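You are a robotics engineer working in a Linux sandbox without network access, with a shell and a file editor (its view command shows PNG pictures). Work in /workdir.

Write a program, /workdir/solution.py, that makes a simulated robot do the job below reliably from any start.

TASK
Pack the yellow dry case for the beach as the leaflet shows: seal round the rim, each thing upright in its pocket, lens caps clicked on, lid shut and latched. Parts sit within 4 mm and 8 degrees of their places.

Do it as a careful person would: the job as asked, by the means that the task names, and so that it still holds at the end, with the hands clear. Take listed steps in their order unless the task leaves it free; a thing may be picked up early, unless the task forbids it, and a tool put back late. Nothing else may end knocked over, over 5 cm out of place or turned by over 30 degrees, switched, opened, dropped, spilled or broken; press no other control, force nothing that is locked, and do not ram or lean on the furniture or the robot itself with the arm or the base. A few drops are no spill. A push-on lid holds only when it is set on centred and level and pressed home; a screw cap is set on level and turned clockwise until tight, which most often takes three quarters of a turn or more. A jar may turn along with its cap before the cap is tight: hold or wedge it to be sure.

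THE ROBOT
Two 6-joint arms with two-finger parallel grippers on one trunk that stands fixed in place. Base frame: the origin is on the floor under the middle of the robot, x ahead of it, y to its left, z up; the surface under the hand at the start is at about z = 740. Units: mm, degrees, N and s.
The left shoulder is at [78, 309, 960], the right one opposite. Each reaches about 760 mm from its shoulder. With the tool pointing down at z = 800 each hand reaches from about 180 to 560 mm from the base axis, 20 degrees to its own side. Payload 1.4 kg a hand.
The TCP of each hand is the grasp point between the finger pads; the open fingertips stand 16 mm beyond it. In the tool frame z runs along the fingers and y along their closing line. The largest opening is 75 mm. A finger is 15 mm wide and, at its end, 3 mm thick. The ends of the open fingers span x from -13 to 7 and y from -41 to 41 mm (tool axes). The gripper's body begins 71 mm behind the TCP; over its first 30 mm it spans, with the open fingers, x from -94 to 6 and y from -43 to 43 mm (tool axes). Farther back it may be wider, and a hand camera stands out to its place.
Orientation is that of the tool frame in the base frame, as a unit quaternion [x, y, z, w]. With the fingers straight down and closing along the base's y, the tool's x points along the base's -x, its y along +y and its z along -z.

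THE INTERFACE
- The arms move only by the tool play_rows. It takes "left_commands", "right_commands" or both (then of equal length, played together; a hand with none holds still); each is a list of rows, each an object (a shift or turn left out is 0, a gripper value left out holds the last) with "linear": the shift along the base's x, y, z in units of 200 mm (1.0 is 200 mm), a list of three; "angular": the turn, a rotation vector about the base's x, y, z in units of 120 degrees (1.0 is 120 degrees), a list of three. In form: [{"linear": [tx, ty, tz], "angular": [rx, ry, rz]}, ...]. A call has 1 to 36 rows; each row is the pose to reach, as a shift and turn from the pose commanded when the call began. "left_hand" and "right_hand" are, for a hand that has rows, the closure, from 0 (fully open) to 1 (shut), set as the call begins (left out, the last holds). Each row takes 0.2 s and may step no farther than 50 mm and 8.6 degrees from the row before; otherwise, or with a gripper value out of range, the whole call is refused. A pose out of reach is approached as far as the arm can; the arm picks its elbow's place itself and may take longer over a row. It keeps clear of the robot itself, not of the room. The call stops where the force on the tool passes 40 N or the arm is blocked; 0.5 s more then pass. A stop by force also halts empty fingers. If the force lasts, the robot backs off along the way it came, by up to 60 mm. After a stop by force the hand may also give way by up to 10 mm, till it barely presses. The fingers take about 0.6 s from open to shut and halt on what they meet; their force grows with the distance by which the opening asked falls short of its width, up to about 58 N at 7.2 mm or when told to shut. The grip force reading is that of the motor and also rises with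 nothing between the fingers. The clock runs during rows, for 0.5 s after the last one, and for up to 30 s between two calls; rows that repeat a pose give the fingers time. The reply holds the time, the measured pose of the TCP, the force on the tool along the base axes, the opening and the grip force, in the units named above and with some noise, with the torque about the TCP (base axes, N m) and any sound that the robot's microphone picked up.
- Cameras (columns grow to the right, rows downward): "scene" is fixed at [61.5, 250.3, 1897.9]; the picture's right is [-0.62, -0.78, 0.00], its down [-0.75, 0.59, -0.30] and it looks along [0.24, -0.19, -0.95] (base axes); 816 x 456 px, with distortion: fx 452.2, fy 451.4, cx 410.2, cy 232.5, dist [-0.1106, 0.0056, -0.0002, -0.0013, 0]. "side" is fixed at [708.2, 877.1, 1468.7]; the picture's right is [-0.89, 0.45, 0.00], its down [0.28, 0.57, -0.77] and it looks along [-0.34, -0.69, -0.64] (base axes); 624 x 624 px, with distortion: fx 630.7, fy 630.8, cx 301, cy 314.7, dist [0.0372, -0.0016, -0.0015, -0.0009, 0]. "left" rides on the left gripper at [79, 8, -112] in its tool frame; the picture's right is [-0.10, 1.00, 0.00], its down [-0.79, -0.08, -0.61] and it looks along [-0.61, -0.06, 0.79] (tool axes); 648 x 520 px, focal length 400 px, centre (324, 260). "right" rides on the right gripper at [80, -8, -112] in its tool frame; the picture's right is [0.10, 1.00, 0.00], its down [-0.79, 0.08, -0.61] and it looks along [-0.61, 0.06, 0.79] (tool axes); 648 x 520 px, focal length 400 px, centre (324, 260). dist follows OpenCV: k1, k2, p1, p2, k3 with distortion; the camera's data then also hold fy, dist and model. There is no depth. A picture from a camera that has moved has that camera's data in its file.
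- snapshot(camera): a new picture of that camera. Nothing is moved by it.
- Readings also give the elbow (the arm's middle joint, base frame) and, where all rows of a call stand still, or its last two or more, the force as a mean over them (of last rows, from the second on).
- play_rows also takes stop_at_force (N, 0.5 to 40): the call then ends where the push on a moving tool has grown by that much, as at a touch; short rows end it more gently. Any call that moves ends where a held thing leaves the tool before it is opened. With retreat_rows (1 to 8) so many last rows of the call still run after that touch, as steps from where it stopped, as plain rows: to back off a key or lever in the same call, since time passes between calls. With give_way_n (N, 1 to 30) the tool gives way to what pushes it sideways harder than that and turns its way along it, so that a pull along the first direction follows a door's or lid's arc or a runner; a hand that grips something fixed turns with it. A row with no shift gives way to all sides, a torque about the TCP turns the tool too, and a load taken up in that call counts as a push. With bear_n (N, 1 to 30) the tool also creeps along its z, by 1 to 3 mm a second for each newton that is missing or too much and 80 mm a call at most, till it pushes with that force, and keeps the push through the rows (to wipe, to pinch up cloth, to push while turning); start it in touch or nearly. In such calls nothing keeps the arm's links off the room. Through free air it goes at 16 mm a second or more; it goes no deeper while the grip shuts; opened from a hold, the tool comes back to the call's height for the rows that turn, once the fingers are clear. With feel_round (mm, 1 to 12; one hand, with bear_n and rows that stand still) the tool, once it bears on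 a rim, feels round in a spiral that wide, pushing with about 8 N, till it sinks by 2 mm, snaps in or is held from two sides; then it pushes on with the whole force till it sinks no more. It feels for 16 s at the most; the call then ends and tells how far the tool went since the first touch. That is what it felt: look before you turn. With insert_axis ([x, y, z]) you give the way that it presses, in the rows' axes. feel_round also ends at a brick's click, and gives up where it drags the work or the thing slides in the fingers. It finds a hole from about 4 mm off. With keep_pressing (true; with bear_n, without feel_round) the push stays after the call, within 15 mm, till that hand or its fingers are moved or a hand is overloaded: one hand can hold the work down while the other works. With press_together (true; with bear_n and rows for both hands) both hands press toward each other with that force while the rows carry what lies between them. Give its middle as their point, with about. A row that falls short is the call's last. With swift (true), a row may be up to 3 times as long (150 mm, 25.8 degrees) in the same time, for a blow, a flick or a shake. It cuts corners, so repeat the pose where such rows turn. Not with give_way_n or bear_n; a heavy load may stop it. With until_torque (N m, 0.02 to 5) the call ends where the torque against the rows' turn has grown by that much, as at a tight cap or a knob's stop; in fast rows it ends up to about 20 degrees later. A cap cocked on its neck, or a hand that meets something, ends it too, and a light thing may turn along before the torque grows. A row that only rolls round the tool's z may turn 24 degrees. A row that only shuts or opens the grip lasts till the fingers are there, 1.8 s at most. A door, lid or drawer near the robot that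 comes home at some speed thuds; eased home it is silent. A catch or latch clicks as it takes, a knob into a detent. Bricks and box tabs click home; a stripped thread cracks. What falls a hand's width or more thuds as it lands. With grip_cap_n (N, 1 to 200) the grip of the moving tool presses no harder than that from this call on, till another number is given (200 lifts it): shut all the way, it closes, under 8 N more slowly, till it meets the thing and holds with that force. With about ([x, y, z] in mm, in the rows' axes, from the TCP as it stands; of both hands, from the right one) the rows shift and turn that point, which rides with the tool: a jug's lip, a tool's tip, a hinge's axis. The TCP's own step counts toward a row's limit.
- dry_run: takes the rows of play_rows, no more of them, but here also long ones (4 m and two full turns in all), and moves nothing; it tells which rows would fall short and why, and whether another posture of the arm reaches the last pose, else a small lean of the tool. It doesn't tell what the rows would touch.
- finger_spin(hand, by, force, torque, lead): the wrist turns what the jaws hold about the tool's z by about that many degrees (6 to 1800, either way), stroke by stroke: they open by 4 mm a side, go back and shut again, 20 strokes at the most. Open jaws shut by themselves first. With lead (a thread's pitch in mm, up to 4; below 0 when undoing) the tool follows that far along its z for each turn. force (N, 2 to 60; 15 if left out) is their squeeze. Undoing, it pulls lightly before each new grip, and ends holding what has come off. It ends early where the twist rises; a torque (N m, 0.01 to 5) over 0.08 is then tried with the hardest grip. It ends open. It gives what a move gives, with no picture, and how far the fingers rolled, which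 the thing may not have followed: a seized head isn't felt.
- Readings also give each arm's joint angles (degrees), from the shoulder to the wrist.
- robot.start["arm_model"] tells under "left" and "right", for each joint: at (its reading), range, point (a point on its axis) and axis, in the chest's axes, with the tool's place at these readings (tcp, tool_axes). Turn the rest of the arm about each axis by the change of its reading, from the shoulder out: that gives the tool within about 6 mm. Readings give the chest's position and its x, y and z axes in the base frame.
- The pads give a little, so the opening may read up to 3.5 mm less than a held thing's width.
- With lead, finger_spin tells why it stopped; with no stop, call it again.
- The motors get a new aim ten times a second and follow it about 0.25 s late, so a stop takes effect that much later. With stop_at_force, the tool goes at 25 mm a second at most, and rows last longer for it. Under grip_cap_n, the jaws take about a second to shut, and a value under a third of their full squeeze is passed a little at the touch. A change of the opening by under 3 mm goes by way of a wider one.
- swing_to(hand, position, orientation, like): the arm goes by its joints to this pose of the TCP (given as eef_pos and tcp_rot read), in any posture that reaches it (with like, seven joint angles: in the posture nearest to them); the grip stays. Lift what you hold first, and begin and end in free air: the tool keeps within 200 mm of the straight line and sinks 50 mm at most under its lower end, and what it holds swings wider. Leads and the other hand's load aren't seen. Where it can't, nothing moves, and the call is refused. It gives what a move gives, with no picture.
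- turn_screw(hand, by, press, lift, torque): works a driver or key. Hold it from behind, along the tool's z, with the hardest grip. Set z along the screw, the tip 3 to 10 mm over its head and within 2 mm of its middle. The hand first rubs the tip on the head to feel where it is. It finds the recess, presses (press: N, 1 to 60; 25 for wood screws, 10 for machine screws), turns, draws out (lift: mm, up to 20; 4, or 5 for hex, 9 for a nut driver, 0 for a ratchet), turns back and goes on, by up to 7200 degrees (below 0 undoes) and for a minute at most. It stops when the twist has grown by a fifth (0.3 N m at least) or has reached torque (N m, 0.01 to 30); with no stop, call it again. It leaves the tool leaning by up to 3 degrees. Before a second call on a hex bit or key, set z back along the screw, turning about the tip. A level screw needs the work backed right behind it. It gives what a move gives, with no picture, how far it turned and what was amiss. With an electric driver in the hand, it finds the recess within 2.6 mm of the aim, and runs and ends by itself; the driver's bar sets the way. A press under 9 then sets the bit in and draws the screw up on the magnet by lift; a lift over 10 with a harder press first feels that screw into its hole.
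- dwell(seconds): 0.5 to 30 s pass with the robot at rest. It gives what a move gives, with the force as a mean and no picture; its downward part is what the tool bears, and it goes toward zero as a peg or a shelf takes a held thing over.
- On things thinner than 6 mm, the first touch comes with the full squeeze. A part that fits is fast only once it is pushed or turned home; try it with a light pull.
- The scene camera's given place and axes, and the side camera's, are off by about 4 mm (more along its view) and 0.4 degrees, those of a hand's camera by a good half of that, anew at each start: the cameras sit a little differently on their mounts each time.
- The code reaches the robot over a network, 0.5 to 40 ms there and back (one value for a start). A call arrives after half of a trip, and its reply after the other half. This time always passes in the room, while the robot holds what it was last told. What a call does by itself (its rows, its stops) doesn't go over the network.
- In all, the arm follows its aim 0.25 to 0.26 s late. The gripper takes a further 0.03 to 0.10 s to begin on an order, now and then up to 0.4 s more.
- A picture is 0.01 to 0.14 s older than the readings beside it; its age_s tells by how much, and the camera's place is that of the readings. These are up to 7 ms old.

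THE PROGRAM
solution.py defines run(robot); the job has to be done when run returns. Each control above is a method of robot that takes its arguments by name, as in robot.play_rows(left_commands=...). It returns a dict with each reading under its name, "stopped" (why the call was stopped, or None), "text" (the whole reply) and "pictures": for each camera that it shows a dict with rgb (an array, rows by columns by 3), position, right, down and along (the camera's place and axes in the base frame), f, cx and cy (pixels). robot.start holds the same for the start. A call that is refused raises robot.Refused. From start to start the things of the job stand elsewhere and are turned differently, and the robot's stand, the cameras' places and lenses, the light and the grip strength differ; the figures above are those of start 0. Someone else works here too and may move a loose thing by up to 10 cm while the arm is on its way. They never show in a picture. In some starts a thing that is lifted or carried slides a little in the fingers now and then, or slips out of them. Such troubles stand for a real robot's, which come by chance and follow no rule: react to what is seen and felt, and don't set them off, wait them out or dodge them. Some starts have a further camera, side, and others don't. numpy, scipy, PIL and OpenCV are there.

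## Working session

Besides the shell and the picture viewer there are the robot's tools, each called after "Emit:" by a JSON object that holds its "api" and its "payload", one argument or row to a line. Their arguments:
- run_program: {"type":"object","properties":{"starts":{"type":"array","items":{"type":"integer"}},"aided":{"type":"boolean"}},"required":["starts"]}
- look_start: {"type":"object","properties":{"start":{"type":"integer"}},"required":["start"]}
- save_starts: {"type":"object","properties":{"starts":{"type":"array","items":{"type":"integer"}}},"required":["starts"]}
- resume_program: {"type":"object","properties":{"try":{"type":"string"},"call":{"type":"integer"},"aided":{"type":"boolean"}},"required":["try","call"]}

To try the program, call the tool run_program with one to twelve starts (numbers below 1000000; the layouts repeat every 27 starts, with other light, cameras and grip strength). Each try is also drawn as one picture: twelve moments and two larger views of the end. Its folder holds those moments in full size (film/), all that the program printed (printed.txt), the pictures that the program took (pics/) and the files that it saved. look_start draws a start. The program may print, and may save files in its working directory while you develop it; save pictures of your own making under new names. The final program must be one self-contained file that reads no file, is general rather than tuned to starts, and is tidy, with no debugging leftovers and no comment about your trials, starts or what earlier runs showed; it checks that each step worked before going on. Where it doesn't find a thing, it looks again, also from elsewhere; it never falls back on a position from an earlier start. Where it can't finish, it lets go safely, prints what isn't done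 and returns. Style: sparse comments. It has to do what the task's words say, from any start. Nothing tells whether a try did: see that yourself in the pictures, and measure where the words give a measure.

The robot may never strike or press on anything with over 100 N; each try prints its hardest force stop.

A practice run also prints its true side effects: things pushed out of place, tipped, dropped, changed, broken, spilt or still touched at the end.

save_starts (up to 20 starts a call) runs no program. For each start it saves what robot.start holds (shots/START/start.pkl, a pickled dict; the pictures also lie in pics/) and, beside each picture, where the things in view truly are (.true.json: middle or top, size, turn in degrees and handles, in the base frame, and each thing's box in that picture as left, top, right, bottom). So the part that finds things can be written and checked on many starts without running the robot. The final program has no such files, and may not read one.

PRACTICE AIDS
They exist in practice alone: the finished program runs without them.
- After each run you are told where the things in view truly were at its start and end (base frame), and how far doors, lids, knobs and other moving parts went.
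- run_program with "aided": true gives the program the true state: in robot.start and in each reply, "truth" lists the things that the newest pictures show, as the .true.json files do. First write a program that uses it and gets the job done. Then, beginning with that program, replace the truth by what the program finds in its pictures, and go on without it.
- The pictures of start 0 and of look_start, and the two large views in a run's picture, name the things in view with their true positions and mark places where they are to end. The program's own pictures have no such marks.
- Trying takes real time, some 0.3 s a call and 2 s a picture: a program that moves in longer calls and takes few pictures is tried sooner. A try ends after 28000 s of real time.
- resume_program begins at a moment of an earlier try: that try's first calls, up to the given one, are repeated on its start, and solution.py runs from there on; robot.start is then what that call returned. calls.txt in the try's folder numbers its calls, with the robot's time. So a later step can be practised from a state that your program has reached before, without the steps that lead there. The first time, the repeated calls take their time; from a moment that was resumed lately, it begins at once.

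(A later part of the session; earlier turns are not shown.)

```bash
cd /workdir && sed -n 296,584p src/f_world.py; sed -n 1,24p src/g_grasp.py
```

```text
        if found and found[0][0] > 0.5:
            self.leaflet = Fit([shape_source(view, LEAFLET, screens)], found[0][1], (8, 8, 0, 0, 0, 2)).T
        self.front_x = table_front(view, screens + self.case_solids())

    def screens_near(self, thing, radius, arm):
        but = [thing] + [rider for rider in self.riders(thing) if rider.name == "phone"]
        screens = [s for s in self.screens(arm, but) if s.distance(thing.centre) < radius + 330]
        return screens if self.sunk(thing) > 4 else [s for s in screens if s.distance(thing.foot) > 4]

    def fit_thing(self, view, thing, T, screens, spread, pivot):
        """Edge fit by the thing's colours; where shade or clutter spoil that, by any edges, which counts for less."""
        fit = Fit([shape_source(view, thing.shape, screens, ground=self.ground(Thing(thing.name, T)))], T, spread, pivot)
        if fit.quality > 0.6:
            return fit
        plain = Fit([shape_source(view, thing.shape, screens, ground=None)], T, spread, pivot)
        plain.quality -= 0.15
        return max(fit, plain, key=lambda f: f.quality)

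    def match(self, view, thing, radius, screens):
        """Merit and pose of the best match for the thing: as it was or, given a radius, upright on the table."""
        shape, sunk = thing.shape, self.sunk(thing) > 4
        grain = max(shape.size.max() / 90, norm(thing.centre - view.eye) / 170)
        bedded = self.bedded(thing.name, thing.T)
        if radius:
            found = search(view, shape, thing.foot[:2], radius, turns_for(shape, grain), grain, screens)
            found = [f for f in found if f[0] > 0.42 and self.is_vacant(thing, f[1])]
        else:
            was = Thing(thing.name, thing.T if bedded is None else bedded)
            found = search(view, shape, was.foot[:2], 10, [shift(*-was.foot) @ was.T], grain, screens, was.foot[2], self.ground(was))
            found = [f for f in found[:2] if f[0] > 0.42]
            if not any(score > 0.6 for score, _ in found):
                found.append((0.55, was.T))

        def refined(T):
            tilts = (0.3, 0.3) if radius or bedded is not None else (5, 0.3) if sunk else (3, 3)
            spin = 0 if shape.is_round and abs(T[2, 2]) > 0.9 else 250 / shape.size.max()
            level = shift(*Thing(thing.name, T).foot) @ rot(2, yaw_of(T))
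            return self.fit_thing(view, thing, T, screens, (2, 2, 1.2, *tilts, spin), level)

        fits = [(score + fit.quality, fit) for score, T in found[:3] for fit in [refined(T)]]
        merit, fit = max(fits, key=lambda f: f[0], default=(0, None))
        NOTE("spot", name=thing.name, radius=radius, merit=round(merit, 2), fit=fit)
        return (merit, fit.T) if fit and fit.quality > 0.45 else (0, None)

    def spot(self, view, thing, radius=0, arm=None, least=1.22):
        """The thing's pose in this view; None if it is not there, or if what is there may as well be another."""
        screens = self.screens_near(thing, radius, arm)
        merit, T = self.match(view, thing, radius, screens)
        if merit > least and radius and thing.name in LOOK_ALIKES:
            rivals = [Thing(name, T) for name in LOOK_ALIKES if name != thing.name]
            least = max(self.match(view, rival, 0, screens)[0] for rival in rivals) + 0.1
        return T if merit > least else None

    def slot_of(self, thing):
        """The thing's pose in the stand's frame if it stands in a slot of its kind, or else None."""
        lies = inv(self.find("stand").T) @ thing.T
        for name, x, y in STAND_SLOTS:
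            if name == thing.name and norm(lies[:2, 3] - (x, y)) < 25 and lean_of(lies) < 25 and self.sunk(thing) > 4:
                return flat(x, y, yaw_of(lies) - wrap(yaw_of(lies), 180), STAND_FLOOR_Z)
        return None

    def spot_in_slot(self, view, thing, slot, arm):
        """Seen edge-on, a thing in the stand is placed by the stand; its own edges only tell how it leans."""
        stand = self.find("stand")
        source, spread = shape_source(view, BARE_STAND, self.screens(arm, [stand])), np.array([3, 3, 1.5, 0.4, 0.4, 1.5])
        starts = [Fit([source], flat(*stand.T[:2, 3], yaw_of(stand.T)), spread * wide).T for wide in (1, (4, 4, 3, 1, 1, 2))]
        fit = max((Fit([source], T, spread) for T in starts), key=lambda f: f.quality)
        NOTE("slot", d=log6(inv(stand.T) @ fit.T), fit=fit)
        if fit.quality < 0.5:
            return None
        self.put(stand, fit.T)
        T = fit.T @ slot
        fit = self.fit_thing(view, thing, T, self.screens(arm, [thing]), (0.1, 0.7, 0.1, 4, 0.1, 0.5), T)
        NOTE("spot", name=thing.name, fit=fit)
        return fit.T if fit.quality > 0.35 else None

    def likeness(self, view, thing, screens):
        """How much the picture looks like the thing, just where it is."""
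        shape, foot = thing.shape, thing.foot
        found = search(view, shape, foot[:2], 3, [shift(*-foot) @ thing.T], fine_grain(view, thing), screens, foot[2],
                       self.ground(thing), BYE)
        return found[0][0] if found else 0.2

    def guesses(self, view, thing, radius, screens):
        """Poses for a thing that may lie any way up on the table, the stand or the case, the best first."""
        shape, point, grain = thing.shape, thing.centre, fine_grain(view, thing)
        found = []
        for z, ground in [(TABLE_Z, GREY)] + [top for body, *top in self.shelves() if body.distance(point) < radius]:
            above = screens if z == TABLE_Z else self.above_shelves(screens)
            found += [(score + 0.08 * (abs(rest[2, :3]).max() > 0.99), T) for rest in shape.tumbles(30)
                      for score, T in search(view, shape, point[:2], radius, turns_for(shape, grain, rest), grain, above, z, ground, BYE)
                      if T[0, 3] > self.front_x and self.surface(Thing(thing.name, T).centre)[0] == z]
        return [T for _, T in sorted(found, key=lambda f: -f[0])[:10]]

    def weigh(self, view, thing, T, screens, eye, depth):
        """Refines a guessed pose, most freely along the ray from the eye; gives its merit and the new pose."""
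        guess = Thing(thing.name, T)
        ray = guess.centre - eye
        pivot = shift(*guess.centre) @ rot(2, np.arctan2(ray[1], ray[0]) / RAD) @ rot(1, np.arccos(ray[2] / norm(ray)) / RAD)
        screens = screens if self.surface(guess.centre)[0] == TABLE_Z else self.above_shelves(screens)
        fit = self.fit_thing(view, thing, T, screens, np.r_[2.3, 2.3, depth, np.full(3, min(400 / thing.shape.size[0], 6))], pivot)
        merit = self.likeness(view, Thing(thing.name, fit.T), screens) + fit.quality * min(fit.count / 30, 1)
        return merit - self.oddness(thing, fit.T), fit.T

    def spot_fallen(self, view, thing, radius, arm, hints=()):
        """The pose of a thing that may lie anyhow, tested and ranged by a second view; None if it is not there."""
        screens = [s for s in self.screens(arm, [thing]) if s.distance(thing.centre) < radius + 330]
        poses = self.guesses(view, thing, radius, screens) + [T for T in hints if norm(T[:2, 3] - thing.centre[:2]) < radius]
        firsts = sorted((self.weigh(view, thing, T, screens, view.eye, 5) for T in poses), key=lambda f: -f[0])
        firsts = [f for f in firsts[:5] if f[0] > 0.8]
        NOTE("guess", name=thing.name, merits=np.array([100 * f[0] for f in firsts]))
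        if not firsts:
            return None
        second = self.look_at(Thing(thing.name, firsts[0][1]).centre, 250, [thing], [view], arm)[1]
        self.follow_case(arm, second, thing)
        both = [(first + merit, T) for first, guess in firsts for merit, T in [self.weigh(second, thing, guess, screens, view.eye, 10)]]
        merit, T = max(both, key=lambda f: f[0])
        bedded = self.bedded(thing.name, T)
        NOTE("fallen", name=thing.name, merits=np.array([100 * f[0] for f in both]), at=Thing(thing.name, T).centre, up=T[2, :3], bedded=bedded is not None)
        return None if merit < 2.2 else T if bedded is None else bedded

    def oddness(self, thing, T):
        """What speaks against a pose: it leans, it hangs in the air, or it runs into something other than a pocket or slot."""
        hollows = [Thing(name, self.case @ shift(x, y, z)) for name, x, y, z in set(POCKETS) - set(self.filled)]
        hollows += [Thing(name, self.find("stand").T @ shift(x, y, STAND_FLOOR_Z)) for name, x, y in STAND_SLOTS]
        balls, solids = thing.balls(T), self.fixtures([thing])
        outside = clearance(balls[:, None], [hollow.solids()[0] for hollow in hollows]) > 4
        room = clearance(balls[:, None], solids)
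        misfit = max(room.min() - 6, -room[outside].min(initial=0) - 6, 0)
        return min(misfit / 20, 0.4) + 0.15 * (outside.all() and self.bedded(thing.name, T) is None)

    def is_vacant(self, thing, T):
        """Whether the thing could stand at T without running into another."""
        but = [t for t in self.loose if t is thing or not t.is_sure] + self.riders(thing)
        balls = thing.balls(T)
        if thing.name != "seal":
            plan = np.vstack([balls, balls.mean(0)]) * (1, 1, 0, 0)
            balls = np.vstack([plan + (0, 0, TABLE_Z + z, 0) for z in (7, min(thing.shape.height, 35))])
        return T[0, 3] > self.front_x and clearance(balls[None], self.fixtures(but, lid=False)[4:])[0] > -5

    def find(self, name):
        return next((thing for thing in self.loose if thing.name == name), None)

    def put(self, thing, T):
        """Takes note of a new pose; what stands in the stand goes with it."""
        for rider in self.riders(thing):
            rider.T = T @ inv(thing.T) @ rider.T
        thing.T, thing.is_sure = T, True
        self.wall_y = min(self.wall_y, T[1, 3] - 235)

    def check_others(self, view, arm, but=None):
        """Follows the things that stand in plain view, in case one has been moved."""
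        for thing in self.loose:
            ray = thing.centre - view.eye
            stands = thing.foot[2] < TABLE_Z + 4 and lean_of(thing.T) < 20 and not self.sunk(thing)
            if thing is but or not stands or norm(ray) > 480 or ray[2] > -0.5 * norm(ray):
                continue
            if view.sees(thing.balls(thing.T)[:, :3] + UP, self.screens(arm, [thing] + self.riders(thing))).mean() > 0.8:
                for radius in (0, 115) if thing.is_sure else (25,):
                    T = self.spot(view, thing, radius, arm)
                    if T is not None:
                        self.put(thing, flat(*T[:2, 3], yaw_of(T)))
                        break

    def look_at(self, point, distance, but=(), earlier=(), arm=None):
        """A picture of the point from another side than the earlier ones; a thing is looked at aslant."""
        arm = arm or min(self.arms, key=lambda a: norm(point - shoulder(a.hand)))
        self.park(self.other(arm))
        poses = self.vantages(arm, point, (distance, distance + 50), but=but)
        eyes = (poses @ arm.mount)[:, :2, 3]
        apart = np.minimum(0.6 * distance, 2 * norm(eyes - point[:2], axis=1) + distance * (not but))
        for view in earlier:
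            apart = np.minimum(apart, norm(eyes - view.eye[:2], axis=1))
        arm.travel(poses[apart.argmax()], self.solids(arm), 75)
        return arm, arm.look()

    def leads(self, view, thing):
        """Likely upright poses of the thing anywhere on the table in the scene picture."""
        shape, grain = thing.shape, 5 if thing.shape.is_large else 3.2
        screens = self.screens(but=[t for t in self.loose if t is thing or not t.is_sure] + self.riders(thing))
        found = sweep(view, shape, (self.front_x, -560), (860, 920), 370, turns_for(shape, grain), grain, screens)
        return [f for f in found[:10] if self.is_vacant(thing, f[1])]

    def changes(self, thing):
        """Places where the scene picture has changed by about the thing's size, the likeliest first."""
        before, now = self.scene, self.view_scene()
        old, new = (cv2.GaussianBlur(view.tones, (0, 0), 0.8) for view in (before, now))
        change = np.maximum(new - cv2.dilate(old, None), cv2.erode(old, None) - new).max(2)
        x, y = np.mgrid[self.front_x - 20:900:4, -620:960:4]
        points = np.dstack([x, y, TABLE_Z + 15 + 0 * x])
        for body, z, _ in self.shelves():
            points[body.distance(points) < 0, 2] = z + 12
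        seen = now.sees(points.reshape(-1, 3), self.solids()[len(self.fixtures()):]).reshape(x.shape)
        change = np.clip(View.sample(change, now.project(points)) / 0.12 - 0.5, 0, 1) * seen
        change = cv2.GaussianBlur(change, (0, 0), thing.shape.size.max() / 10)
        peaks = (change >= cv2.dilate(change, np.ones((15, 15)))) & (change > max(0.25 * change.max(), 0.02))
        odds = change[peaks] / (1 + 3 * (norm(points[peaks, :2] - thing.origin, axis=1) < 15))
        NOTE("changes", at=points[peaks][np.argsort(-odds)[:4], :2].tolist(), odds=np.sort(100 * odds)[::-1][:4])
        return points[peaks][np.argsort(-odds)[:3]]

    def blind_spots(self, count):
        """Middles of the largest patches near the things that the scene camera does not see."""
        x, y = np.mgrid[self.front_x + 40:760:20, -500:850:20].reshape(2, -1)
        points = np.c_[x, y, TABLE_Z + 8 + 0 * x]
        points = points[clearance(np.c_[points, 0 * x][:, None], self.fixtures()[1:]) > 20]
        points = points[~self.scene.sees(points, self.screens())]
        weight = sum(np.exp(-norm(points - thing.centre, axis=1) / 100) for thing in self.loose) + np.full(len(points), 0.02)
        near, spots = norm(points[:, None] - points, axis=2) < 110, []
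        while len(spots) < count and weight.any():
            k = (near @ weight).argmax()
            spots.append(points[k])
            weight[near[k]] = 0
        return spots

    def likely_places(self, thing):
        """Points to look for a thing at, each with a radius: where the scene camera suggests, and at last everywhere."""
        last = [] if thing.T is None else [(thing.centre, 125)]
        if thing.is_sure:
            changes = [(point, 25 + 0.4 * thing.shape.size.max()) for point in self.changes(thing)]
            yield from changes + last + changes + [(apply(self.case, (0, 0, FOAM_Z)), 140)]
        yield from ((T[:3, 3], 70) for score, T in self.leads(self.view_scene(), thing)[:4] if score > 0.55)
        yield from last + [(point, 130) for point in self.blind_spots(3)]
        yield from ((T[:3, 3], 70) for _, T in self.leads(self.view_scene(-1), thing)[:3])
        yield from (((x, y, TABLE_Z), 130) for x in range(self.front_x + 90, 760, 190) for y in range(-420, 800, 200))

    def seek(self, thing, hints=()):
        """Finds a thing that is not where it was thought to be; the hints are poses that it may well have."""
        last, views, stands = thing.T, [], thing.name == "stand" or not thing.is_sure
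        riders = [(rider, inv(last) @ rider.T) for rider in self.riders(thing)]
        self.loose = [t for t in self.loose if t not in dict(riders)]
        for point, radius in self.likely_places(thing):
            thing.T = flat(*point[:2], 0, max(point[2] - thing.shape.height / 2, TABLE_Z))
            with suppress(Setback):
                arm, view = self.look_at(thing.centre, 400 if thing.name == "seal" else 290, [thing], views)
                views.append(view)
                self.follow_case(arm, view, thing)
                T = self.spot(view, thing, radius, arm, 1.3 if stands else 1.6)
                if T is None and not stands:
                    T = self.spot_fallen(view, thing, radius, arm, hints)
                if T is not None:
                    self.put(thing, T)
                    thing.may_be_upended |= lean_of(T) > 40
                    for rider, seat in riders:
                        rider.T = T @ seat
                        self.loose.append(rider)
                    self.check_others(view, arm, thing)
                    return
        raise Setback("the %s is not to be found" % thing.name)

    def place_roughly(self):
        """Shares out the scene picture's best matches among the things; gives those that got none."""
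        names = ["stand"] + [place[0] for place in PLACES if SHAPES[place[0]].turn != 360]
        found = sorted(((score + (name in names[:2]), name, T) for name in set(names)
                        for score, T in self.leads(self.scene, Thing(name, None))), key=lambda f: -f[0])
        for _, name, T in found:
            if name in names and self.is_vacant(Thing(name, T), T):
                names.remove(name)
                self.loose.append(Thing(name, T))
        return [Thing(name, None) for name in names]

    def survey(self):
        self.find_furniture()
        unplaced, before = self.place_roughly(), self.case
        for arm in self.arms:
            self.park(self.other(arm))
            self.calibrate(arm)
        self.scene_error = self.case @ inv(before)
        if self.leaflet is not None:
            self.leaflet = self.scene_error @ self.leaflet
        for thing in self.loose:
            thing.T, thing.is_sure = self.scene_error @ thing.T, False
        doubtful = sorted(self.loose, key=lambda t: (t.name != "stand", t.T[1, 3]))
        for thing in doubtful:
            if not thing.is_sure:
                arm, view = self.look_at(thing.centre, 400 if thing.name == "seal" else 330, [thing])
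                T = self.spot(view, thing, 25, arm)
                if T is not None:
                    self.put(thing, flat(*T[:2, 3], yaw_of(T)))
                    self.fill_stand(thing)
                self.check_others(view, arm, thing)
        self.loose = [thing for thing in self.loose if thing.is_sure]
        for thing in [t for t in doubtful if not t.is_sure] + unplaced:
            self.seek(thing)
            self.loose.append(thing)
            self.fill_stand(thing)

    def fill_stand(self, thing):
        if thing.name == "stand":
            self.loose += [Thing(name, thing.T @ shift(x, y, STAND_FLOOR_Z)) for name, x, y in STAND_SLOTS]


# ---------------------------------------------------------------- choosing grasps

# How far (lean, twist) the pads may be off a thing's faces; closing then draws it into line.
SQUARE = [(0, 0)]
SKEWS = (SQUARE, [(lean, twist) for lean in (0, -4, 4, -8, 8) for twist in (0, -12, 12)],
         [(lean, twist) for lean in (0, -12, 12, -16, 16, -20, 20) for twist in (0, -12, 12, -24, 24)])
PASS_COST = 4.0


def way_out(poses, distance, upward=1.0):
    """The poses drawn back along the fingers and, by that weight, upward."""
    out = np.multiply(UP, upward) - poses[..., :3, 2]
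    moved = poses.copy()
    moved[..., :3, 3] += distance * out / norm(out, axis=-1, keepdims=True)
    return moved


def dipped(x, y, z, yaw, tilt):
    """The tool pose whose fingertips reach down to z."""
    return tool((x, y, z + max(16 * np.cos(tilt * RAD) + a * np.sin(tilt * RAD) for a in (7, -6))), yaw, tilt)
```

```bash
cd /workdir && cat src/h_pack.py src/i_close.py
```

```text
# ---------------------------------------------------------------- taking and setting down

# Offsets, along and across the pads, at which a thing is tried on its pocket.
PROBES = [(-0.6, 0), (-3, 0), (2, 0), (-1, 1.6), (-1, -1.6), (-6, 0), (5, 0)]


def view_tool(view):
    return view.T @ inv(view.mount)


def close_on(hold, T, dip=0):
    """Brings the open fingers round the thing, which is at T, and grips it."""
    arm, grip = hold.arm, T @ hold.reach
    if not arm.move(grip, 7):
        arm.settle(grip, 0.8, 2)
    NOTE("at grip", miss=gap(arm.pose, grip))
    if norm(gap(arm.pose, grip)[:3]) > 5:
        raise Setback("the fingers met something at the %s" % hold.thing.name)
    if dip:
        arm.creep((0, 0, -dip), 1.5)
    slid = gap(inv(hold.reach), inv(arm.pose) @ T) * (1, 0, 1, 0, 1, 0)
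    arm.grip(0, 5)
    hold.grasp = hold.first_grasp = inv(nudged(inv(hold.grasp), slid))
    NOTE("gripped", width=arm.opening, slid=slid, force=arm.state[arm.hand + "_grip_force"])
    check_grip(hold)


def find_again(world, thing):
    """Looks for the stand if the thing was in it, and for the thing itself unless the stand has been moved."""
    was, stand = thing.T, world.find("stand")
    if thing in world.riders(stand):
        world.seek(stand)
    if norm(gap(was, thing.T)) < 8:
        world.seek(thing, [was])


def take(world, hold):
    """Looks at the thing from above its grasp, grips it and lifts it clear. False if it stands elsewhere now."""
    arm, thing = hold.arm, hold.thing
    planned = thing.T
    thing.failed_grips.append(planned @ hold.reach)
    wide = min(hold.opening + 25, 75)
    hover = arm.retreat(planned @ hold.reach, world.solids(arm), hold.opening)
    if arm_clearance(arm.hand, ik(arm.hand, hover), wide, world.solids(arm))[0] < 8:
        wide = hold.opening
    arm.travel(hover, world.solids(arm), wide)
    view = arm.look()
    slot = world.slot_of(thing)
    T = world.spot(view, thing, 0, arm) if slot is None else world.spot_in_slot(view, thing, slot, arm)
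    if T is None:
        find_again(world, thing)
        return False
    world.check_others(view, arm, thing)
    world.put(thing, T @ rot(2, yaw_of(inv(T) @ planned) * thing.shape.is_round))
    grip, others = thing.T @ hold.reach, world.solids(arm, [thing])
    room = arm_clearance(arm.hand, ik(arm.hand, grip), hold.opening, others)[0]
    if norm(gap(planned, thing.T)) > 12 or room < -2.5 or arm.slack(grip) < 1.2:
        NOTE("elsewhere", d=gap(planned, thing.T), room=round(room, 1), slack=round(float(arm.slack(grip)), 1))
        return False
    arm.move(nudged(grip, gap(planned @ hold.reach, hover) * 0.75), 8, hold.opening)
    close_on(hold, thing.T, 4 * (thing.centre[2] - thing.foot[2] < 3))
    thing.failed_grips.pop()
    if thing.name == "phone":
        world.find("stand").shape = BARE_STAND
    lifted = shift(z=world.sunk(thing) + 6) @ grip
    arm.move(lifted, 4, hold=0)
    check_grip(hold)
    arm.move(arm.retreat(lifted, others, hold.width, hold.load, 35), 10)
    check_grip(hold)
    fit_held(world, hold, arm.look())
    return True


def check_grip(hold):
    if not hold.is_held:
        raise Setback("the %s is not in the fingers" % hold.thing.name)


def fit_held(world, hold, view):
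    """Finds how the thing sits between the pads: from the last three pictures or, if it has slid, from this one."""
    thing, pads, first = hold.thing, shift(z=10), inv(hold.first_grasp)
    is_seal = thing.name == "seal"
    near, far = (1.7, 0.45, 1.5, 0.6, 1.3, 0.4), (4, 0.4, 4, 0.6, 8, 0.4)
    if is_seal:
        near, far = (1.5, 0.2, 1, 1, 1, 0.5), (4, 0.3, 3, 6, 6, 1)
    source = shape_source(view, thing.shape, world.screens(hold.arm, [thing]), view_tool(view), GREY if is_seal else None)
    hold.views = hold.views[-2:] * (not is_seal) + [source]
    fit = Fit(hold.views, first, near, pads)
    kept, slid = Fit([source], fit.T, np.multiply(near, 0.1), pads), Fit([source], first, far, pads)
    NOTE("held", name=thing.name, kept=round(kept.quality, 2), slid=round(slid.quality, 2), d=fit.step @ fit.basis, wide=(slid.step @ slid.basis)[::2], fit=fit)
    if slid.quality * min(slid.count / max(kept.count, 1), 1) > max(kept.quality + 0.22, 0.6):
        NOTE("SLID", name=thing.name, fit=slid)
        fit, hold.views = slid, [source]
    hold.grasp = inv(fit.T)


def look_in_case(world, hold):
    """One picture that shows both the held thing and the case; gives the case's pose."""
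    arm, thing = hold.arm, hold.thing
    view = arm.look()
    fit_held(world, hold, view)
    fit = world.fit_case(view, Thing(thing.name, hold.pose).solids(), [thing])
    return world.correct(arm, copy(view), fit) if fit else world.case


def aligned(hold, goal):
    """The tool pose that puts the thing at the goal; a round one keeps the turn it has."""
    if hold.thing.shape.is_round:
        goal = goal @ rot(2, yaw_of(inv(goal) @ hold.pose))
    return goal @ hold.grasp


def back_off(world, arm, opening):
    arm.relax()
    arm.grip(opening, 4)
    arm.move(arm.retreat(arm.pose, world.solids(arm), arm.asked + 3), 7)


def let_go(world, hold, spare=4.0):
    hold.thing.T, hold.first_grasp = hold.pose, None
    back_off(world, hold.arm, max(hold.width, hold.arm.opening) + spare)


def is_upended(view, name, T, screens):
    """Whether the marks show that the thing is the other way up than T has it; None if neither end is in view."""
    a, b = TOP_MARKS[name]
    x, y = np.mgrid[-a:a:0.4, -b:b:0.4]
    for side, z in ((1, SHAPES[name].height), (-1, 0)):
        patch = apply(T, np.dstack([x, y, z + 0 * x]))
        ray = apply(inv(T), view.eye) - (0, 0, z)
        if side * ray[2] > 0.35 * norm(ray) and view.sees(patch.reshape(-1, 3), screens).all():
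            image = cv2.GaussianBlur(View.sample(view.image, view.project(patch)).sum(2), (0, 0), 1)
            marks = [cv2.morphologyEx(image, kind, np.ones((11, 11))) for kind in (cv2.MORPH_TOPHAT, cv2.MORPH_BLACKHAT)]
            NOTE("ends", name=name, side=side, marks=round(float(np.max(marks) / np.median(image)), 2))
            return (np.max(marks) > 0.22 * np.median(image)) == (side < 0)
    return None


def pass_on(world, hold, onward):
    """Holds the thing out; the other hand looks at it and takes it over, unless it proves to be upside down."""
    giver, taker, thing = hold.arm, onward.arm, hold.thing
    world.park(taker)
    giver.travel(onward.meeting @ hold.grasp, world.solids(giver, [thing]), load=hold.load, pace=30)
    check_grip(hold)
    fit_held(world, hold, giver.look())
    held = Thing(thing.name, hold.pose)
    solids = world.fixtures([thing]) + arm_solids(giver.hand, ik(giver.hand, giver.pose), hold.width)
    taker.travel(held.T @ onward.grasp @ shift(z=-HOVER), solids + held.solids(), onward.opening, pace=30)
    check_grip(hold)
    view = taker.look()
    fit = Fit([shape_source(view, thing.shape, solids[1:], ground=None)], held.T, (3.5, 3.5, 5, 0.7, 0.7, 0.7), shift(*held.centre))
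    NOTE("meet", name=thing.name, d=fit.step @ fit.basis, fit=fit)
    seen = fit.T if fit.quality > 0.5 else held.T
    if thing.may_be_upended and thing.name in TOP_MARKS:
        upended = is_upended(view, thing.name, seen, solids[1:])
        thing.may_be_upended = upended is None
        if upended:
            hold.grasp = hold.first_grasp = shift(z=thing.shape.height) @ rot(0, 180) @ hold.grasp
            hold.views = []
            taker.travel(park_pose(taker.hand), solids + held.solids())
            return False
    taker.move(seen @ onward.grasp @ shift(z=-0.75 * HOVER), 8)
    close_on(onward, seen)
    hold.first_grasp = None
    giver.grip(hold.width + 8, 5)
    giver.move(giver.pose @ shift(z=-HOVER), 7)
    check_grip(onward)
    solids = world.fixtures([thing]) + arm_solids(taker.hand, ik(taker.hand, taker.pose), onward.width)
    giver.travel(park_pose(giver.hand), solids + held.solids())
    check_grip(onward)
    fit_held(world, onward, taker.look())
    return True


def set_down(world, hold):
    """Leaves the thing in a safe place. With no way there it lets go as low as it can, and gives False."""
    arm, thing = hold.arm, hold.thing
    solids = world.solids(arm, [thing])
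    for rest in plan_rests(world, hold):
        rise = world.sunk(Thing(thing.name, rest)) + 5
        above = shift(z=rise) @ rest @ hold.grasp
        with suppress(Setback):
            arm.travel(arm.retreat(above, solids, hold.width, hold.load, 25), solids, load=hold.load, pace=30)
            arm.move(above, 8)
            arm.settle(above, 0.5, 2)
            arm.sway((0, 0, -rise - 4), 0.6, 14)
            check_grip(hold)
            let_go(world, hold, 10)
            thing.T = rest
            return True
        if not hold.is_held:
            return False
    poses = np.array([shift(z=-d) @ arm.pose for d in range(0, 500, 3)])
    room = arm_clearance(arm.hand, ik(arm.hand, poses), hold.width, solids, hold.load)
    arm.move(poses[np.argmax((room < 2) | (arm.slack(poses) < 2))], 6)
    let_go(world, hold, 10)
    return False


def bring_over(world, hold, mouth):
    """Carries the thing to a little above the mouth, a pose in the case's frame."""
    arm = hold.arm
    solids = world.solids(arm, [hold.thing])

    def merit(rise):
        T = shift(z=rise) @ world.case @ mouth @ hold.grasp
        room = arm_clearance(arm.hand, ik(arm.hand, T), hold.width, solids, hold.load)[0]
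        return min(room, 16) + 10 * min(arm.slack(T), 3)

    rise = max(range(8, 50, 4), key=merit)
    arm.travel(shift(z=rise) @ world.case @ mouth @ hold.grasp, solids, load=hold.load, pace=30)
    check_grip(hold)
    seen = look_in_case(world, hold) @ mouth
    arm.settle(aligned(hold, shift(z=rise) @ seen), 2, 1)
    arm.settle(aligned(hold, shift(z=6) @ seen), 1, 1)


def press_home(arm, step, clicks, most):
    """Presses step by step until a click is heard or the command leads the arm by that much."""
    for _ in range(9):
        if arm.clicks > clicks or norm(gap(arm.read, arm.command)[:3]) > most or arm.creep(step, 2):
            break
        NOTE("press", lead=gap(arm.read, arm.command), f=arm.force)
    return arm.clicks > clicks


def try_mouth(hold, mouth, offset, feels):
    """Lowers the thing into the mouth, or feels round for it, and on home; lifts it again and gives False if it sticks."""
    arm, depth = hold.arm, DEPTHS[hold.thing.name]

    def sunk():
        check_grip(hold)
        return -(inv(mouth) @ hold.pose)[2, 3]

    aside = shift(*apply(rot(2, yaw_of(arm.pose @ rot(2, -90))), (*offset[::-1], 0)))
    arm.settle(aside @ aligned(hold, shift(z=3) @ mouth), 0.4, 3)
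    NOTE("over", off=log6(inv(mouth) @ hold.pose), lead=gap(arm.read, arm.command))
    above, clicks = arm.command, arm.clicks
    check_grip(hold)
    if feels:
        arm.play([arm.command] * 3, bear_n=3, feel_round=4, insert_axis=[0, 0, -1])
        arm.command = arm.read
    else:
        arm.sway((0, 0, -9.5), 1.2, 24)
    NOTE("down", feels=feels, off=log6(inv(mouth) @ hold.pose), lead=gap(arm.read, arm.command))
    if "cap" in hold.thing.name:
        if sunk() > 1.5 and press_home(arm, (0, 0, -4), clicks, 14):
            return True
    elif sunk() > 3:
        if sunk() < depth - 4:
            arm.sway((0, 0, -6), 0.8, 10)
        if sunk() > 7:
            arm.sway((0, 0, sunk() - depth - 3), 0.6, 12)
            NOTE("home", off=log6(inv(mouth) @ hold.pose), lead=gap(arm.read, arm.command))
            if sunk() > depth - 4:
                return True
    arm.play(arm.line(shift(z=3) @ above, 3))
    arm.command = arm.read if feels else arm.command
    arm.sync()
    return False


def insert(world, hold):
    """Lines the thing up over its pocket, or a cap over its lens, and puts it home."""
    arm = hold.arm
    place = inv(world.case) @ hold.goal @ shift(z=DEPTHS[hold.thing.name])
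    for k, offset in enumerate(PROBES):
        if k:
            arm.creep((0, 0, 6), 4, hold=0)
            hold.views = []
        bring_over(world, hold, place)
        mouth = look_in_case(world, hold) @ place
        if any(try_mouth(hold, mouth, offset, feels) for feels in (False, True)):
            let_go(world, hold)
            return
    raise Setback("the %s does not go in" % hold.thing.name)


def lay_seal(world, hold):
    """Starts the seal over the rim, its far side first, as deep as the inner finger allows, and lets it slide down."""
    arm = hold.arm
    place = inv(world.case) @ hold.goal @ shift(z=DEPTHS["seal"])
    bring_over(world, hold, place)
    for height in (4, 2.5):
        mouth = look_in_case(world, hold) @ place
        arm.settle(aligned(hold, shift(z=height) @ mouth), 0.25)
        NOTE("over", off=log6(inv(mouth) @ hold.pose), lead=gap(arm.read, arm.command))
    arm.sway((0, 0, -8), 0.8, 30, 0.3)
    for _ in range(3):
        NOTE("down", off=log6(inv(mouth) @ hold.pose), lead=gap(arm.read, arm.command))
        miss = gap(arm.pose, aligned(hold, mouth))
        if miss[2] < 3 and hold.is_held:
            arm.sway(miss * (1, 1, 0, 0, 0, 1), 2, 24, 0.6)
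    let_go(world, hold, 10)


def seat_seal(world, seal):
    """Takes the seal by the tab at its higher end and works that end down."""
    lies = inv(world.case) @ seal.T
    place = flat(0, 0, yaw_of(lies) - wrap(yaw_of(lies), 180), LEDGE_Z)
    solids = world.fixtures([seal]) + Thing("seal", world.case @ place).solids()[:4]
    end, yaw, tilt = np.mgrid[-150:151:300, 0:181:180, -30:46:5].reshape(3, -1)
    grasps = np.array([dipped(x, 0, 4, *turn) for x, *turn in zip(end - 11 * np.sin(tilt * RAD) * np.cos(yaw * RAD), yaw, tilt)])
    costs = np.array([pose_costs(arm, world.case @ place @ grasps, np.full(len(grasps), 29), solids, 20)
                      for arm in world.arms]) + (tilt / 32) ** 2 - end * lies[2, 0]
    which, k = np.unravel_index(costs.argmin(), costs.shape)
    if not np.isfinite(costs.min()):
        raise Setback("no hand gets at the seal's tabs")
    arm, grasp = world.arms[which], grasps[k]
    NOTE("plan", name="tab", hand=arm.hand, end=end[k], tilt=tilt[k], lies=log6(inv(place) @ lies))
    world.park(world.other(arm))
    arm.travel(arm.retreat(seal.T @ grasp, world.solids(arm), 29), world.solids(arm), 29)
    view = arm.look()
    fit = world.fit_case(view)
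    case = world.correct(arm, view, fit) if fit else world.case
    arm.move(case @ lies @ grasp, 7)
    arm.settle(case @ lies @ grasp, 0.8, 2)
    arm.grip(13, 5)
    home = case @ place @ grasp
    high = gap(home, arm.pose)[2]
    arm.settle(shift(z=high) @ home, 0.4, 2)
    arm.sway((0, 0, -high - 4), 2, 35, 0.5)
    NOTE("down", off=gap(home, arm.pose), lead=gap(arm.read, arm.command))
    back_off(world, arm, 29)


def is_seated(world, arm, thing, place):
    """Looks whether the thing sits right down in its place, a pose in the case's frame, and notes where it is."""
    is_seal = thing.name == "seal"
    play, allowed = ((0.5, 0.5, 0.1, 0.1, 0.1, 0.2), 3) if is_seal else ((0.7, 0.7, 0.5, 3, 2, 0.7), 10)
    thing.T = world.case @ place
    for attempt in range(2):
        if attempt or is_seal:
            view, case = world.view_case(apply(place, (0, 0, 15)), arm)
        else:
            view = arm.look()
            fit = world.fit_case(view)
            case = fit.T if fit else world.case
        source = shape_source(view, thing.shape, world.screens(arm, [thing]), ground=FOAM if is_seal else None)
        fits = [Fit([source], case @ shift(z=rise) @ place, spread) for rise, spread in (
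            (0, play), (6, (1, 1, 5, 2, 2, 0.7)), (16, (2, 2, 5, 2, 2, 1)))]
        best = max(fits, key=lambda f: f.quality + (0.12 if is_seal else 0.25) * (f is fits[0]))
        high = (thing.balls(inv(case) @ best.T) - thing.balls(place))[:, 2].max()
        NOTE("inspect", name=thing.name, qs=np.array([100 * f.quality for f in fits]), high=round(high, 1), fit=best)
        if best.quality > 0.45 and high < allowed:
            return True
    if best.quality > 0.45:
        thing.T = world.case @ inv(case) @ best.T
    return False


def choose_holds(world, place):
    for attempt in range(2):
        chains = [plan_holds(world, thing, place) for thing in world.loose if thing.name == place[0]]
        if any(chains):
            return min(filter(None, chains), key=lambda chain: chain[-1].cost)
        if not attempt:
            # The open lid overhangs the table; upright, it narrows the room over the case.
            Flap(world).move_to([LID_UPRIGHT if world.lid > 110 else LID_OPEN - 2])
    raise Setback("no hand can bring the %s to its place" % place[0])


def recover(world, holds):
    """Frees the hands after a setback, and finds the thing again if it has got away."""
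    thing, is_lost = holds[0].thing, any(hold.first_grasp is not None for hold in holds)
    hints = [thing.T] + [hold.goal for hold in holds if hold.goal is not None]
    for hold in sorted(holds[-2:], key=lambda h: h.is_held):
        if hold.is_held:
            with suppress(Setback):
                world.park(world.other(hold.arm))
            hold.arm.move(shift(z=30) @ hold.arm.pose, 5)
            is_lost = not set_down(world, hold)
        if hold.first_grasp is not None:
            thing.T = hold.pose
            thing.T = shift(z=min(world.surface(thing.centre)[0] - thing.foot[2], 0)) @ thing.T
        back_off(world, hold.arm, hold.opening)
    NOTE("ck", world=world)
    if is_lost:
        was = thing.T
        world.seek(thing, hints)
        if thing.name == "phone" and thing.T[:3, 0] @ was[:3, 0] < 0 and lean_of(thing.T) > 40:
            # The phone's two long edges look alike, but in toppling it keeps its heading.
            thing.T = thing.T @ shift(z=thing.shape.height) @ rot(1, 180)


def carry(world, holds, place):
    """Passes the held thing from hand to hand until one can put it in; the holds are added to the list."""
    for _ in range(7):
        if holds[-1].goal is not None:
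            return (lay_seal if place[0] == "seal" else insert)(world, holds[-1])
        chain = plan_passes(world, holds[-1:], plan_gives(world, holds[0].thing, place))
        if not chain:
            break
        holds.append(chain[1])
        if not pass_on(world, *chain[:2]):
            holds.pop()
    raise Setback("the %s cannot change hands" % place[0])


def pack(world, place):
    """Brings one thing to its place and sees that it sits there."""
    for _ in range(12):
        chain = choose_holds(world, place)
        thing, holds = chain[0].thing, chain[:1]
        world.scene, thing.origin = world.view_scene(), thing.centre[:2]
        NOTE("plan", name=thing.name, hand=chain[0].arm.hand, cost=round(chain[-1].cost, 1), passes=len(chain) - 1, tilt=round(180 - lean_of(chain[0].grasp)))
        try:
            if not take(world, holds[0]):
                continue
            carry(world, holds, place)
        except Setback as trouble:
            NOTE("SETBACK", why=str(trouble))
            recover(world, holds)
            continue
        arm, seat = holds[-1].arm, flat(*place[1:3], yaw_of(inv(world.case) @ holds[-1].goal), place[3])
        is_home = is_seated(world, arm, thing, seat)
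        for _ in range(3 * (thing.name == "seal")):
            if not is_home:
                seat_seal(world, thing)
                is_home = is_seated(world, arm, thing, seat)
        if is_home:
            world.loose.remove(thing)
            world.filled.append(place)
            NOTE("ck", world=world)
            return
    raise Setback("the %s does not stay in its place" % place[0])


# ---------------------------------------------------------------- lid and latches

class Flap:
    """The lid or a latch. It is held across its width, so that it can pivot between the pads."""

    def __init__(self, world, side=0):
        self.world, self.side, self.name = world, side, "latch" if side else "lid"
        self.point, self.width = ((0, -5, 49), 30) if side else ((0, -105, 52), 44)

    @property
    def angle(self):
        return self.world.latches[self.side] if self.side else self.world.lid

    @angle.setter
    def angle(self, angle):
        if self.side:
            self.world.latches[self.side] = angle
        else:
            self.world.lid = angle

    def frame(self, angle):
        return latch_frame(self.side, angle) if self.side else lid_frame(angle)

    def tool(self, angle, yaw, tilt):
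        return self.world.case @ tool(apply(self.frame(angle), self.point), yaw, tilt) @ shift(z=-10)

    def angle_at(self, T):
        """Its angle when the pads hold it with the tool at T."""
        angles = np.arange(-10, 130, 0.5)
        points = (self.world.case @ self.frame(angles) @ [*self.point, 1])[:, :3]
        return angles[norm(points - apply(T, (0, 0, 10)), axis=1).argmin()]

    def plan(self, arm, end):
        """The cheapest run of the tool's tilt along the arc: (cost, yaw, angles, tilts)."""
        start, tilts = self.angle, np.arange(-30, 111, 2.5)
        angles = np.linspace(start, end, int(abs(end - start) / 8) + 2)
        change = (tilts[:, None] - tilts) / 5
        plans = []
        for yaw in (90, -90):
            total, before = None, []
            for k, self.angle in enumerate(angles):
                poses, around = self.tool(self.angle, yaw, tilts), self.world.fixtures()
                cost = pose_costs(arm, poses, np.full(len(tilts), self.width + 12), around, 0, 0, 5, k in (0, len(angles) - 1))
                cost += (tilts / 150) ** 2
                if k:
                    ways = total + np.where(abs(change) > 3, np.inf, 0.05 * change ** 2)
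                    before.append(ways.argmin(1))
                    cost += ways.min(1)
                total = cost
            path = [total.argmin()]
            for back in before[::-1]:
                path.insert(0, back[path[0]])
            plans.append((total.min(), yaw, angles, tilts[path]))
        self.angle = start
        return min(plans, key=lambda p: p[0])

    def sighting(self, arm):
        """How far the lid's handle is seen off its reckoned place."""
        T = self.world.case @ self.frame(self.angle)
        fit = Fit([shape_source(arm.look(), LID)], T, (2.5, 2.5, 4, 0.3, 0.3, 0.3), T @ shift(*self.point))
        NOTE("handle", d=fit.step @ fit.basis, fit=fit)
        return apply(fit.T, self.point) - apply(T, self.point) if fit.quality > 0.45 else np.zeros(3)

    def swing(self, arm, yaw, angles, tilts):
        """Follows a plan, and presses a latch on until it clicks; tells whether the flap got there."""
        world, clicks, opening = self.world, arm.clicks, self.width + 14
        world.park(world.other(arm))
        arm.travel(way_out(self.tool(angles[0], yaw, tilts[0]), 45, 0), world.solids(arm), opening)
        off = np.zeros(3) if self.side else self.sighting(arm)
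        stations = np.arange(4 * len(angles) - 3) / 4
        fine = [np.interp(stations, range(len(angles)), values) for values in (angles, tilts)]
        poses = [shift(*off * angle / angles[0]) @ self.tool(angle, yaw, tilt) for angle, tilt in zip(*fine)]

        def follows():
            return abs(arm.opening - self.width) < 2 and norm(gap(arm.read, arm.command)[:3]) < 24

        is_fine = not arm.move(poses[0], 6) and norm(gap(arm.pose, poses[0])[:3]) < 7
        if is_fine:
            arm.settle(poses[0], 0.8, 2)
            arm.grip(self.width - 3.4, 5)
        for first in range(1, len(poses), 8):
            is_fine = is_fine and follows() and not arm.play([arm.aim(T) for T in poses[first:first + 8]]) and follows()
            if is_fine:
                self.angle = self.angle_at(arm.pose)
            NOTE("swing", ok=is_fine, at=self.angle, lead=gap(arm.read, arm.command)[:3] @ world.case[:3, :3], width=arm.opening)
        if is_fine and self.side:
            # The wrist is the softest joint, so the push is made by bending it.
            press_home(arm, np.cross(arm.pose[:3, :3] @ WRIST, world.case[:3, 0]) / 55, clicks, 36)
        arm.relax()
        arm.grip(opening, 4)
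        arm.move(way_out(arm.pose, 45, 0), 8)
        return arm.clicks > clicks if self.side else is_fine

    def move_to(self, ends):
        """Takes the flap to the first of these angles that a hand can follow it to."""
        for end in ends:
            (cost, *plan), arm = min(((self.plan(arm, end), arm) for arm in self.world.arms), key=lambda p: p[0][0])
            if np.isfinite(cost):
                NOTE("plan", name=self.name, hand=arm.hand, end=end, yaw=plan[0], tilts=plan[2][[0, -1]])
                return self.swing(arm, *plan)
        raise Setback("no hand can follow the %s" % self.name)


def colours_at(view, points):
    """The colours at those of the points that the view shows."""
    seen = view.sees(points)
    return View.sample(view.image, view.project(points))[seen]


def shut_lid(world):
    handle = np.array(list(itertools.product(range(-16, 17, 4), (-106, -102, -98), [56])))
    for attempt in range(4):
        try:
            world.view_case((0, 20, LIP_Z))
            Flap(world).move_to(range(0, 40, 3))
        except Setback as trouble:
            NOTE("SETBACK", why=str(trouble))
            pass
        left_at, world.lid = world.lid, 0
        try:
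            view, case = world.view_case((0, -70, LIP_Z))
            colours = colours_at(view, apply(case, handle))
            if len(colours) and np.mean(colours[:, 0] > 1.8 * colours[:, 2]) > 0.7:
                return
        except Setback:
            pass
        world.lid = left_at if left_at > 70 and attempt % 2 == 0 else LID_OPEN
    raise Setback("the lid does not shut")


def latch_angle(world, side):
    """The widest angle at which a view from above shows the latch's black tip."""
    view, case = world.view_case((side * 55, -105, 45))
    tip = np.array(list(itertools.product(range(-10, 11, 4), [-5], (47, 50))))
    for angle in range(LATCH_OPEN, 0, -5):
        colours = colours_at(view, apply(case @ latch_frame(side, angle), tip))
        if len(colours) and np.mean(colours.max(1) < 0.48) > 0.6:
            return angle
    return 0


def shut_latch(world, side):
    latch = Flap(world, side)
    for _ in range(4):
        if latch.move_to((0, 4, 8, 12)):
            latch.angle = 0
            return
        latch.angle = max(latch_angle(world, side), 5)
        NOTE("latch", angle=latch.angle)
    raise Setback("a latch does not catch")


# ---------------------------------------------------------------- the job

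def run(robot):
    world = World(robot)
    try:
        world.survey()
        NOTE("ck", world=world)
        finish(world)
    except (Setback, robot.Refused) as trouble:
        missing = [place[0] for place in PLACES if place not in world.filled]
        missing += ["lid"] * bool(world.lid) + ["latch" for angle in world.latches.values() if angle]
        print("Stopped: %s. Not done: %s." % (trouble, ", ".join(missing)))
    for arm in world.arms:
        try:
            world.park(arm)
        except Setback as trouble:
            print("The %s arm stays where it is: %s." % (arm.hand, trouble))


def finish(world):
    for place in PLACES:
        if place not in world.filled:
            pack(world, place)
    shut_lid(world)
    for side in (-1, 1):
        shut_latch(world, side)
    print("The case is packed, shut and latched.")
```

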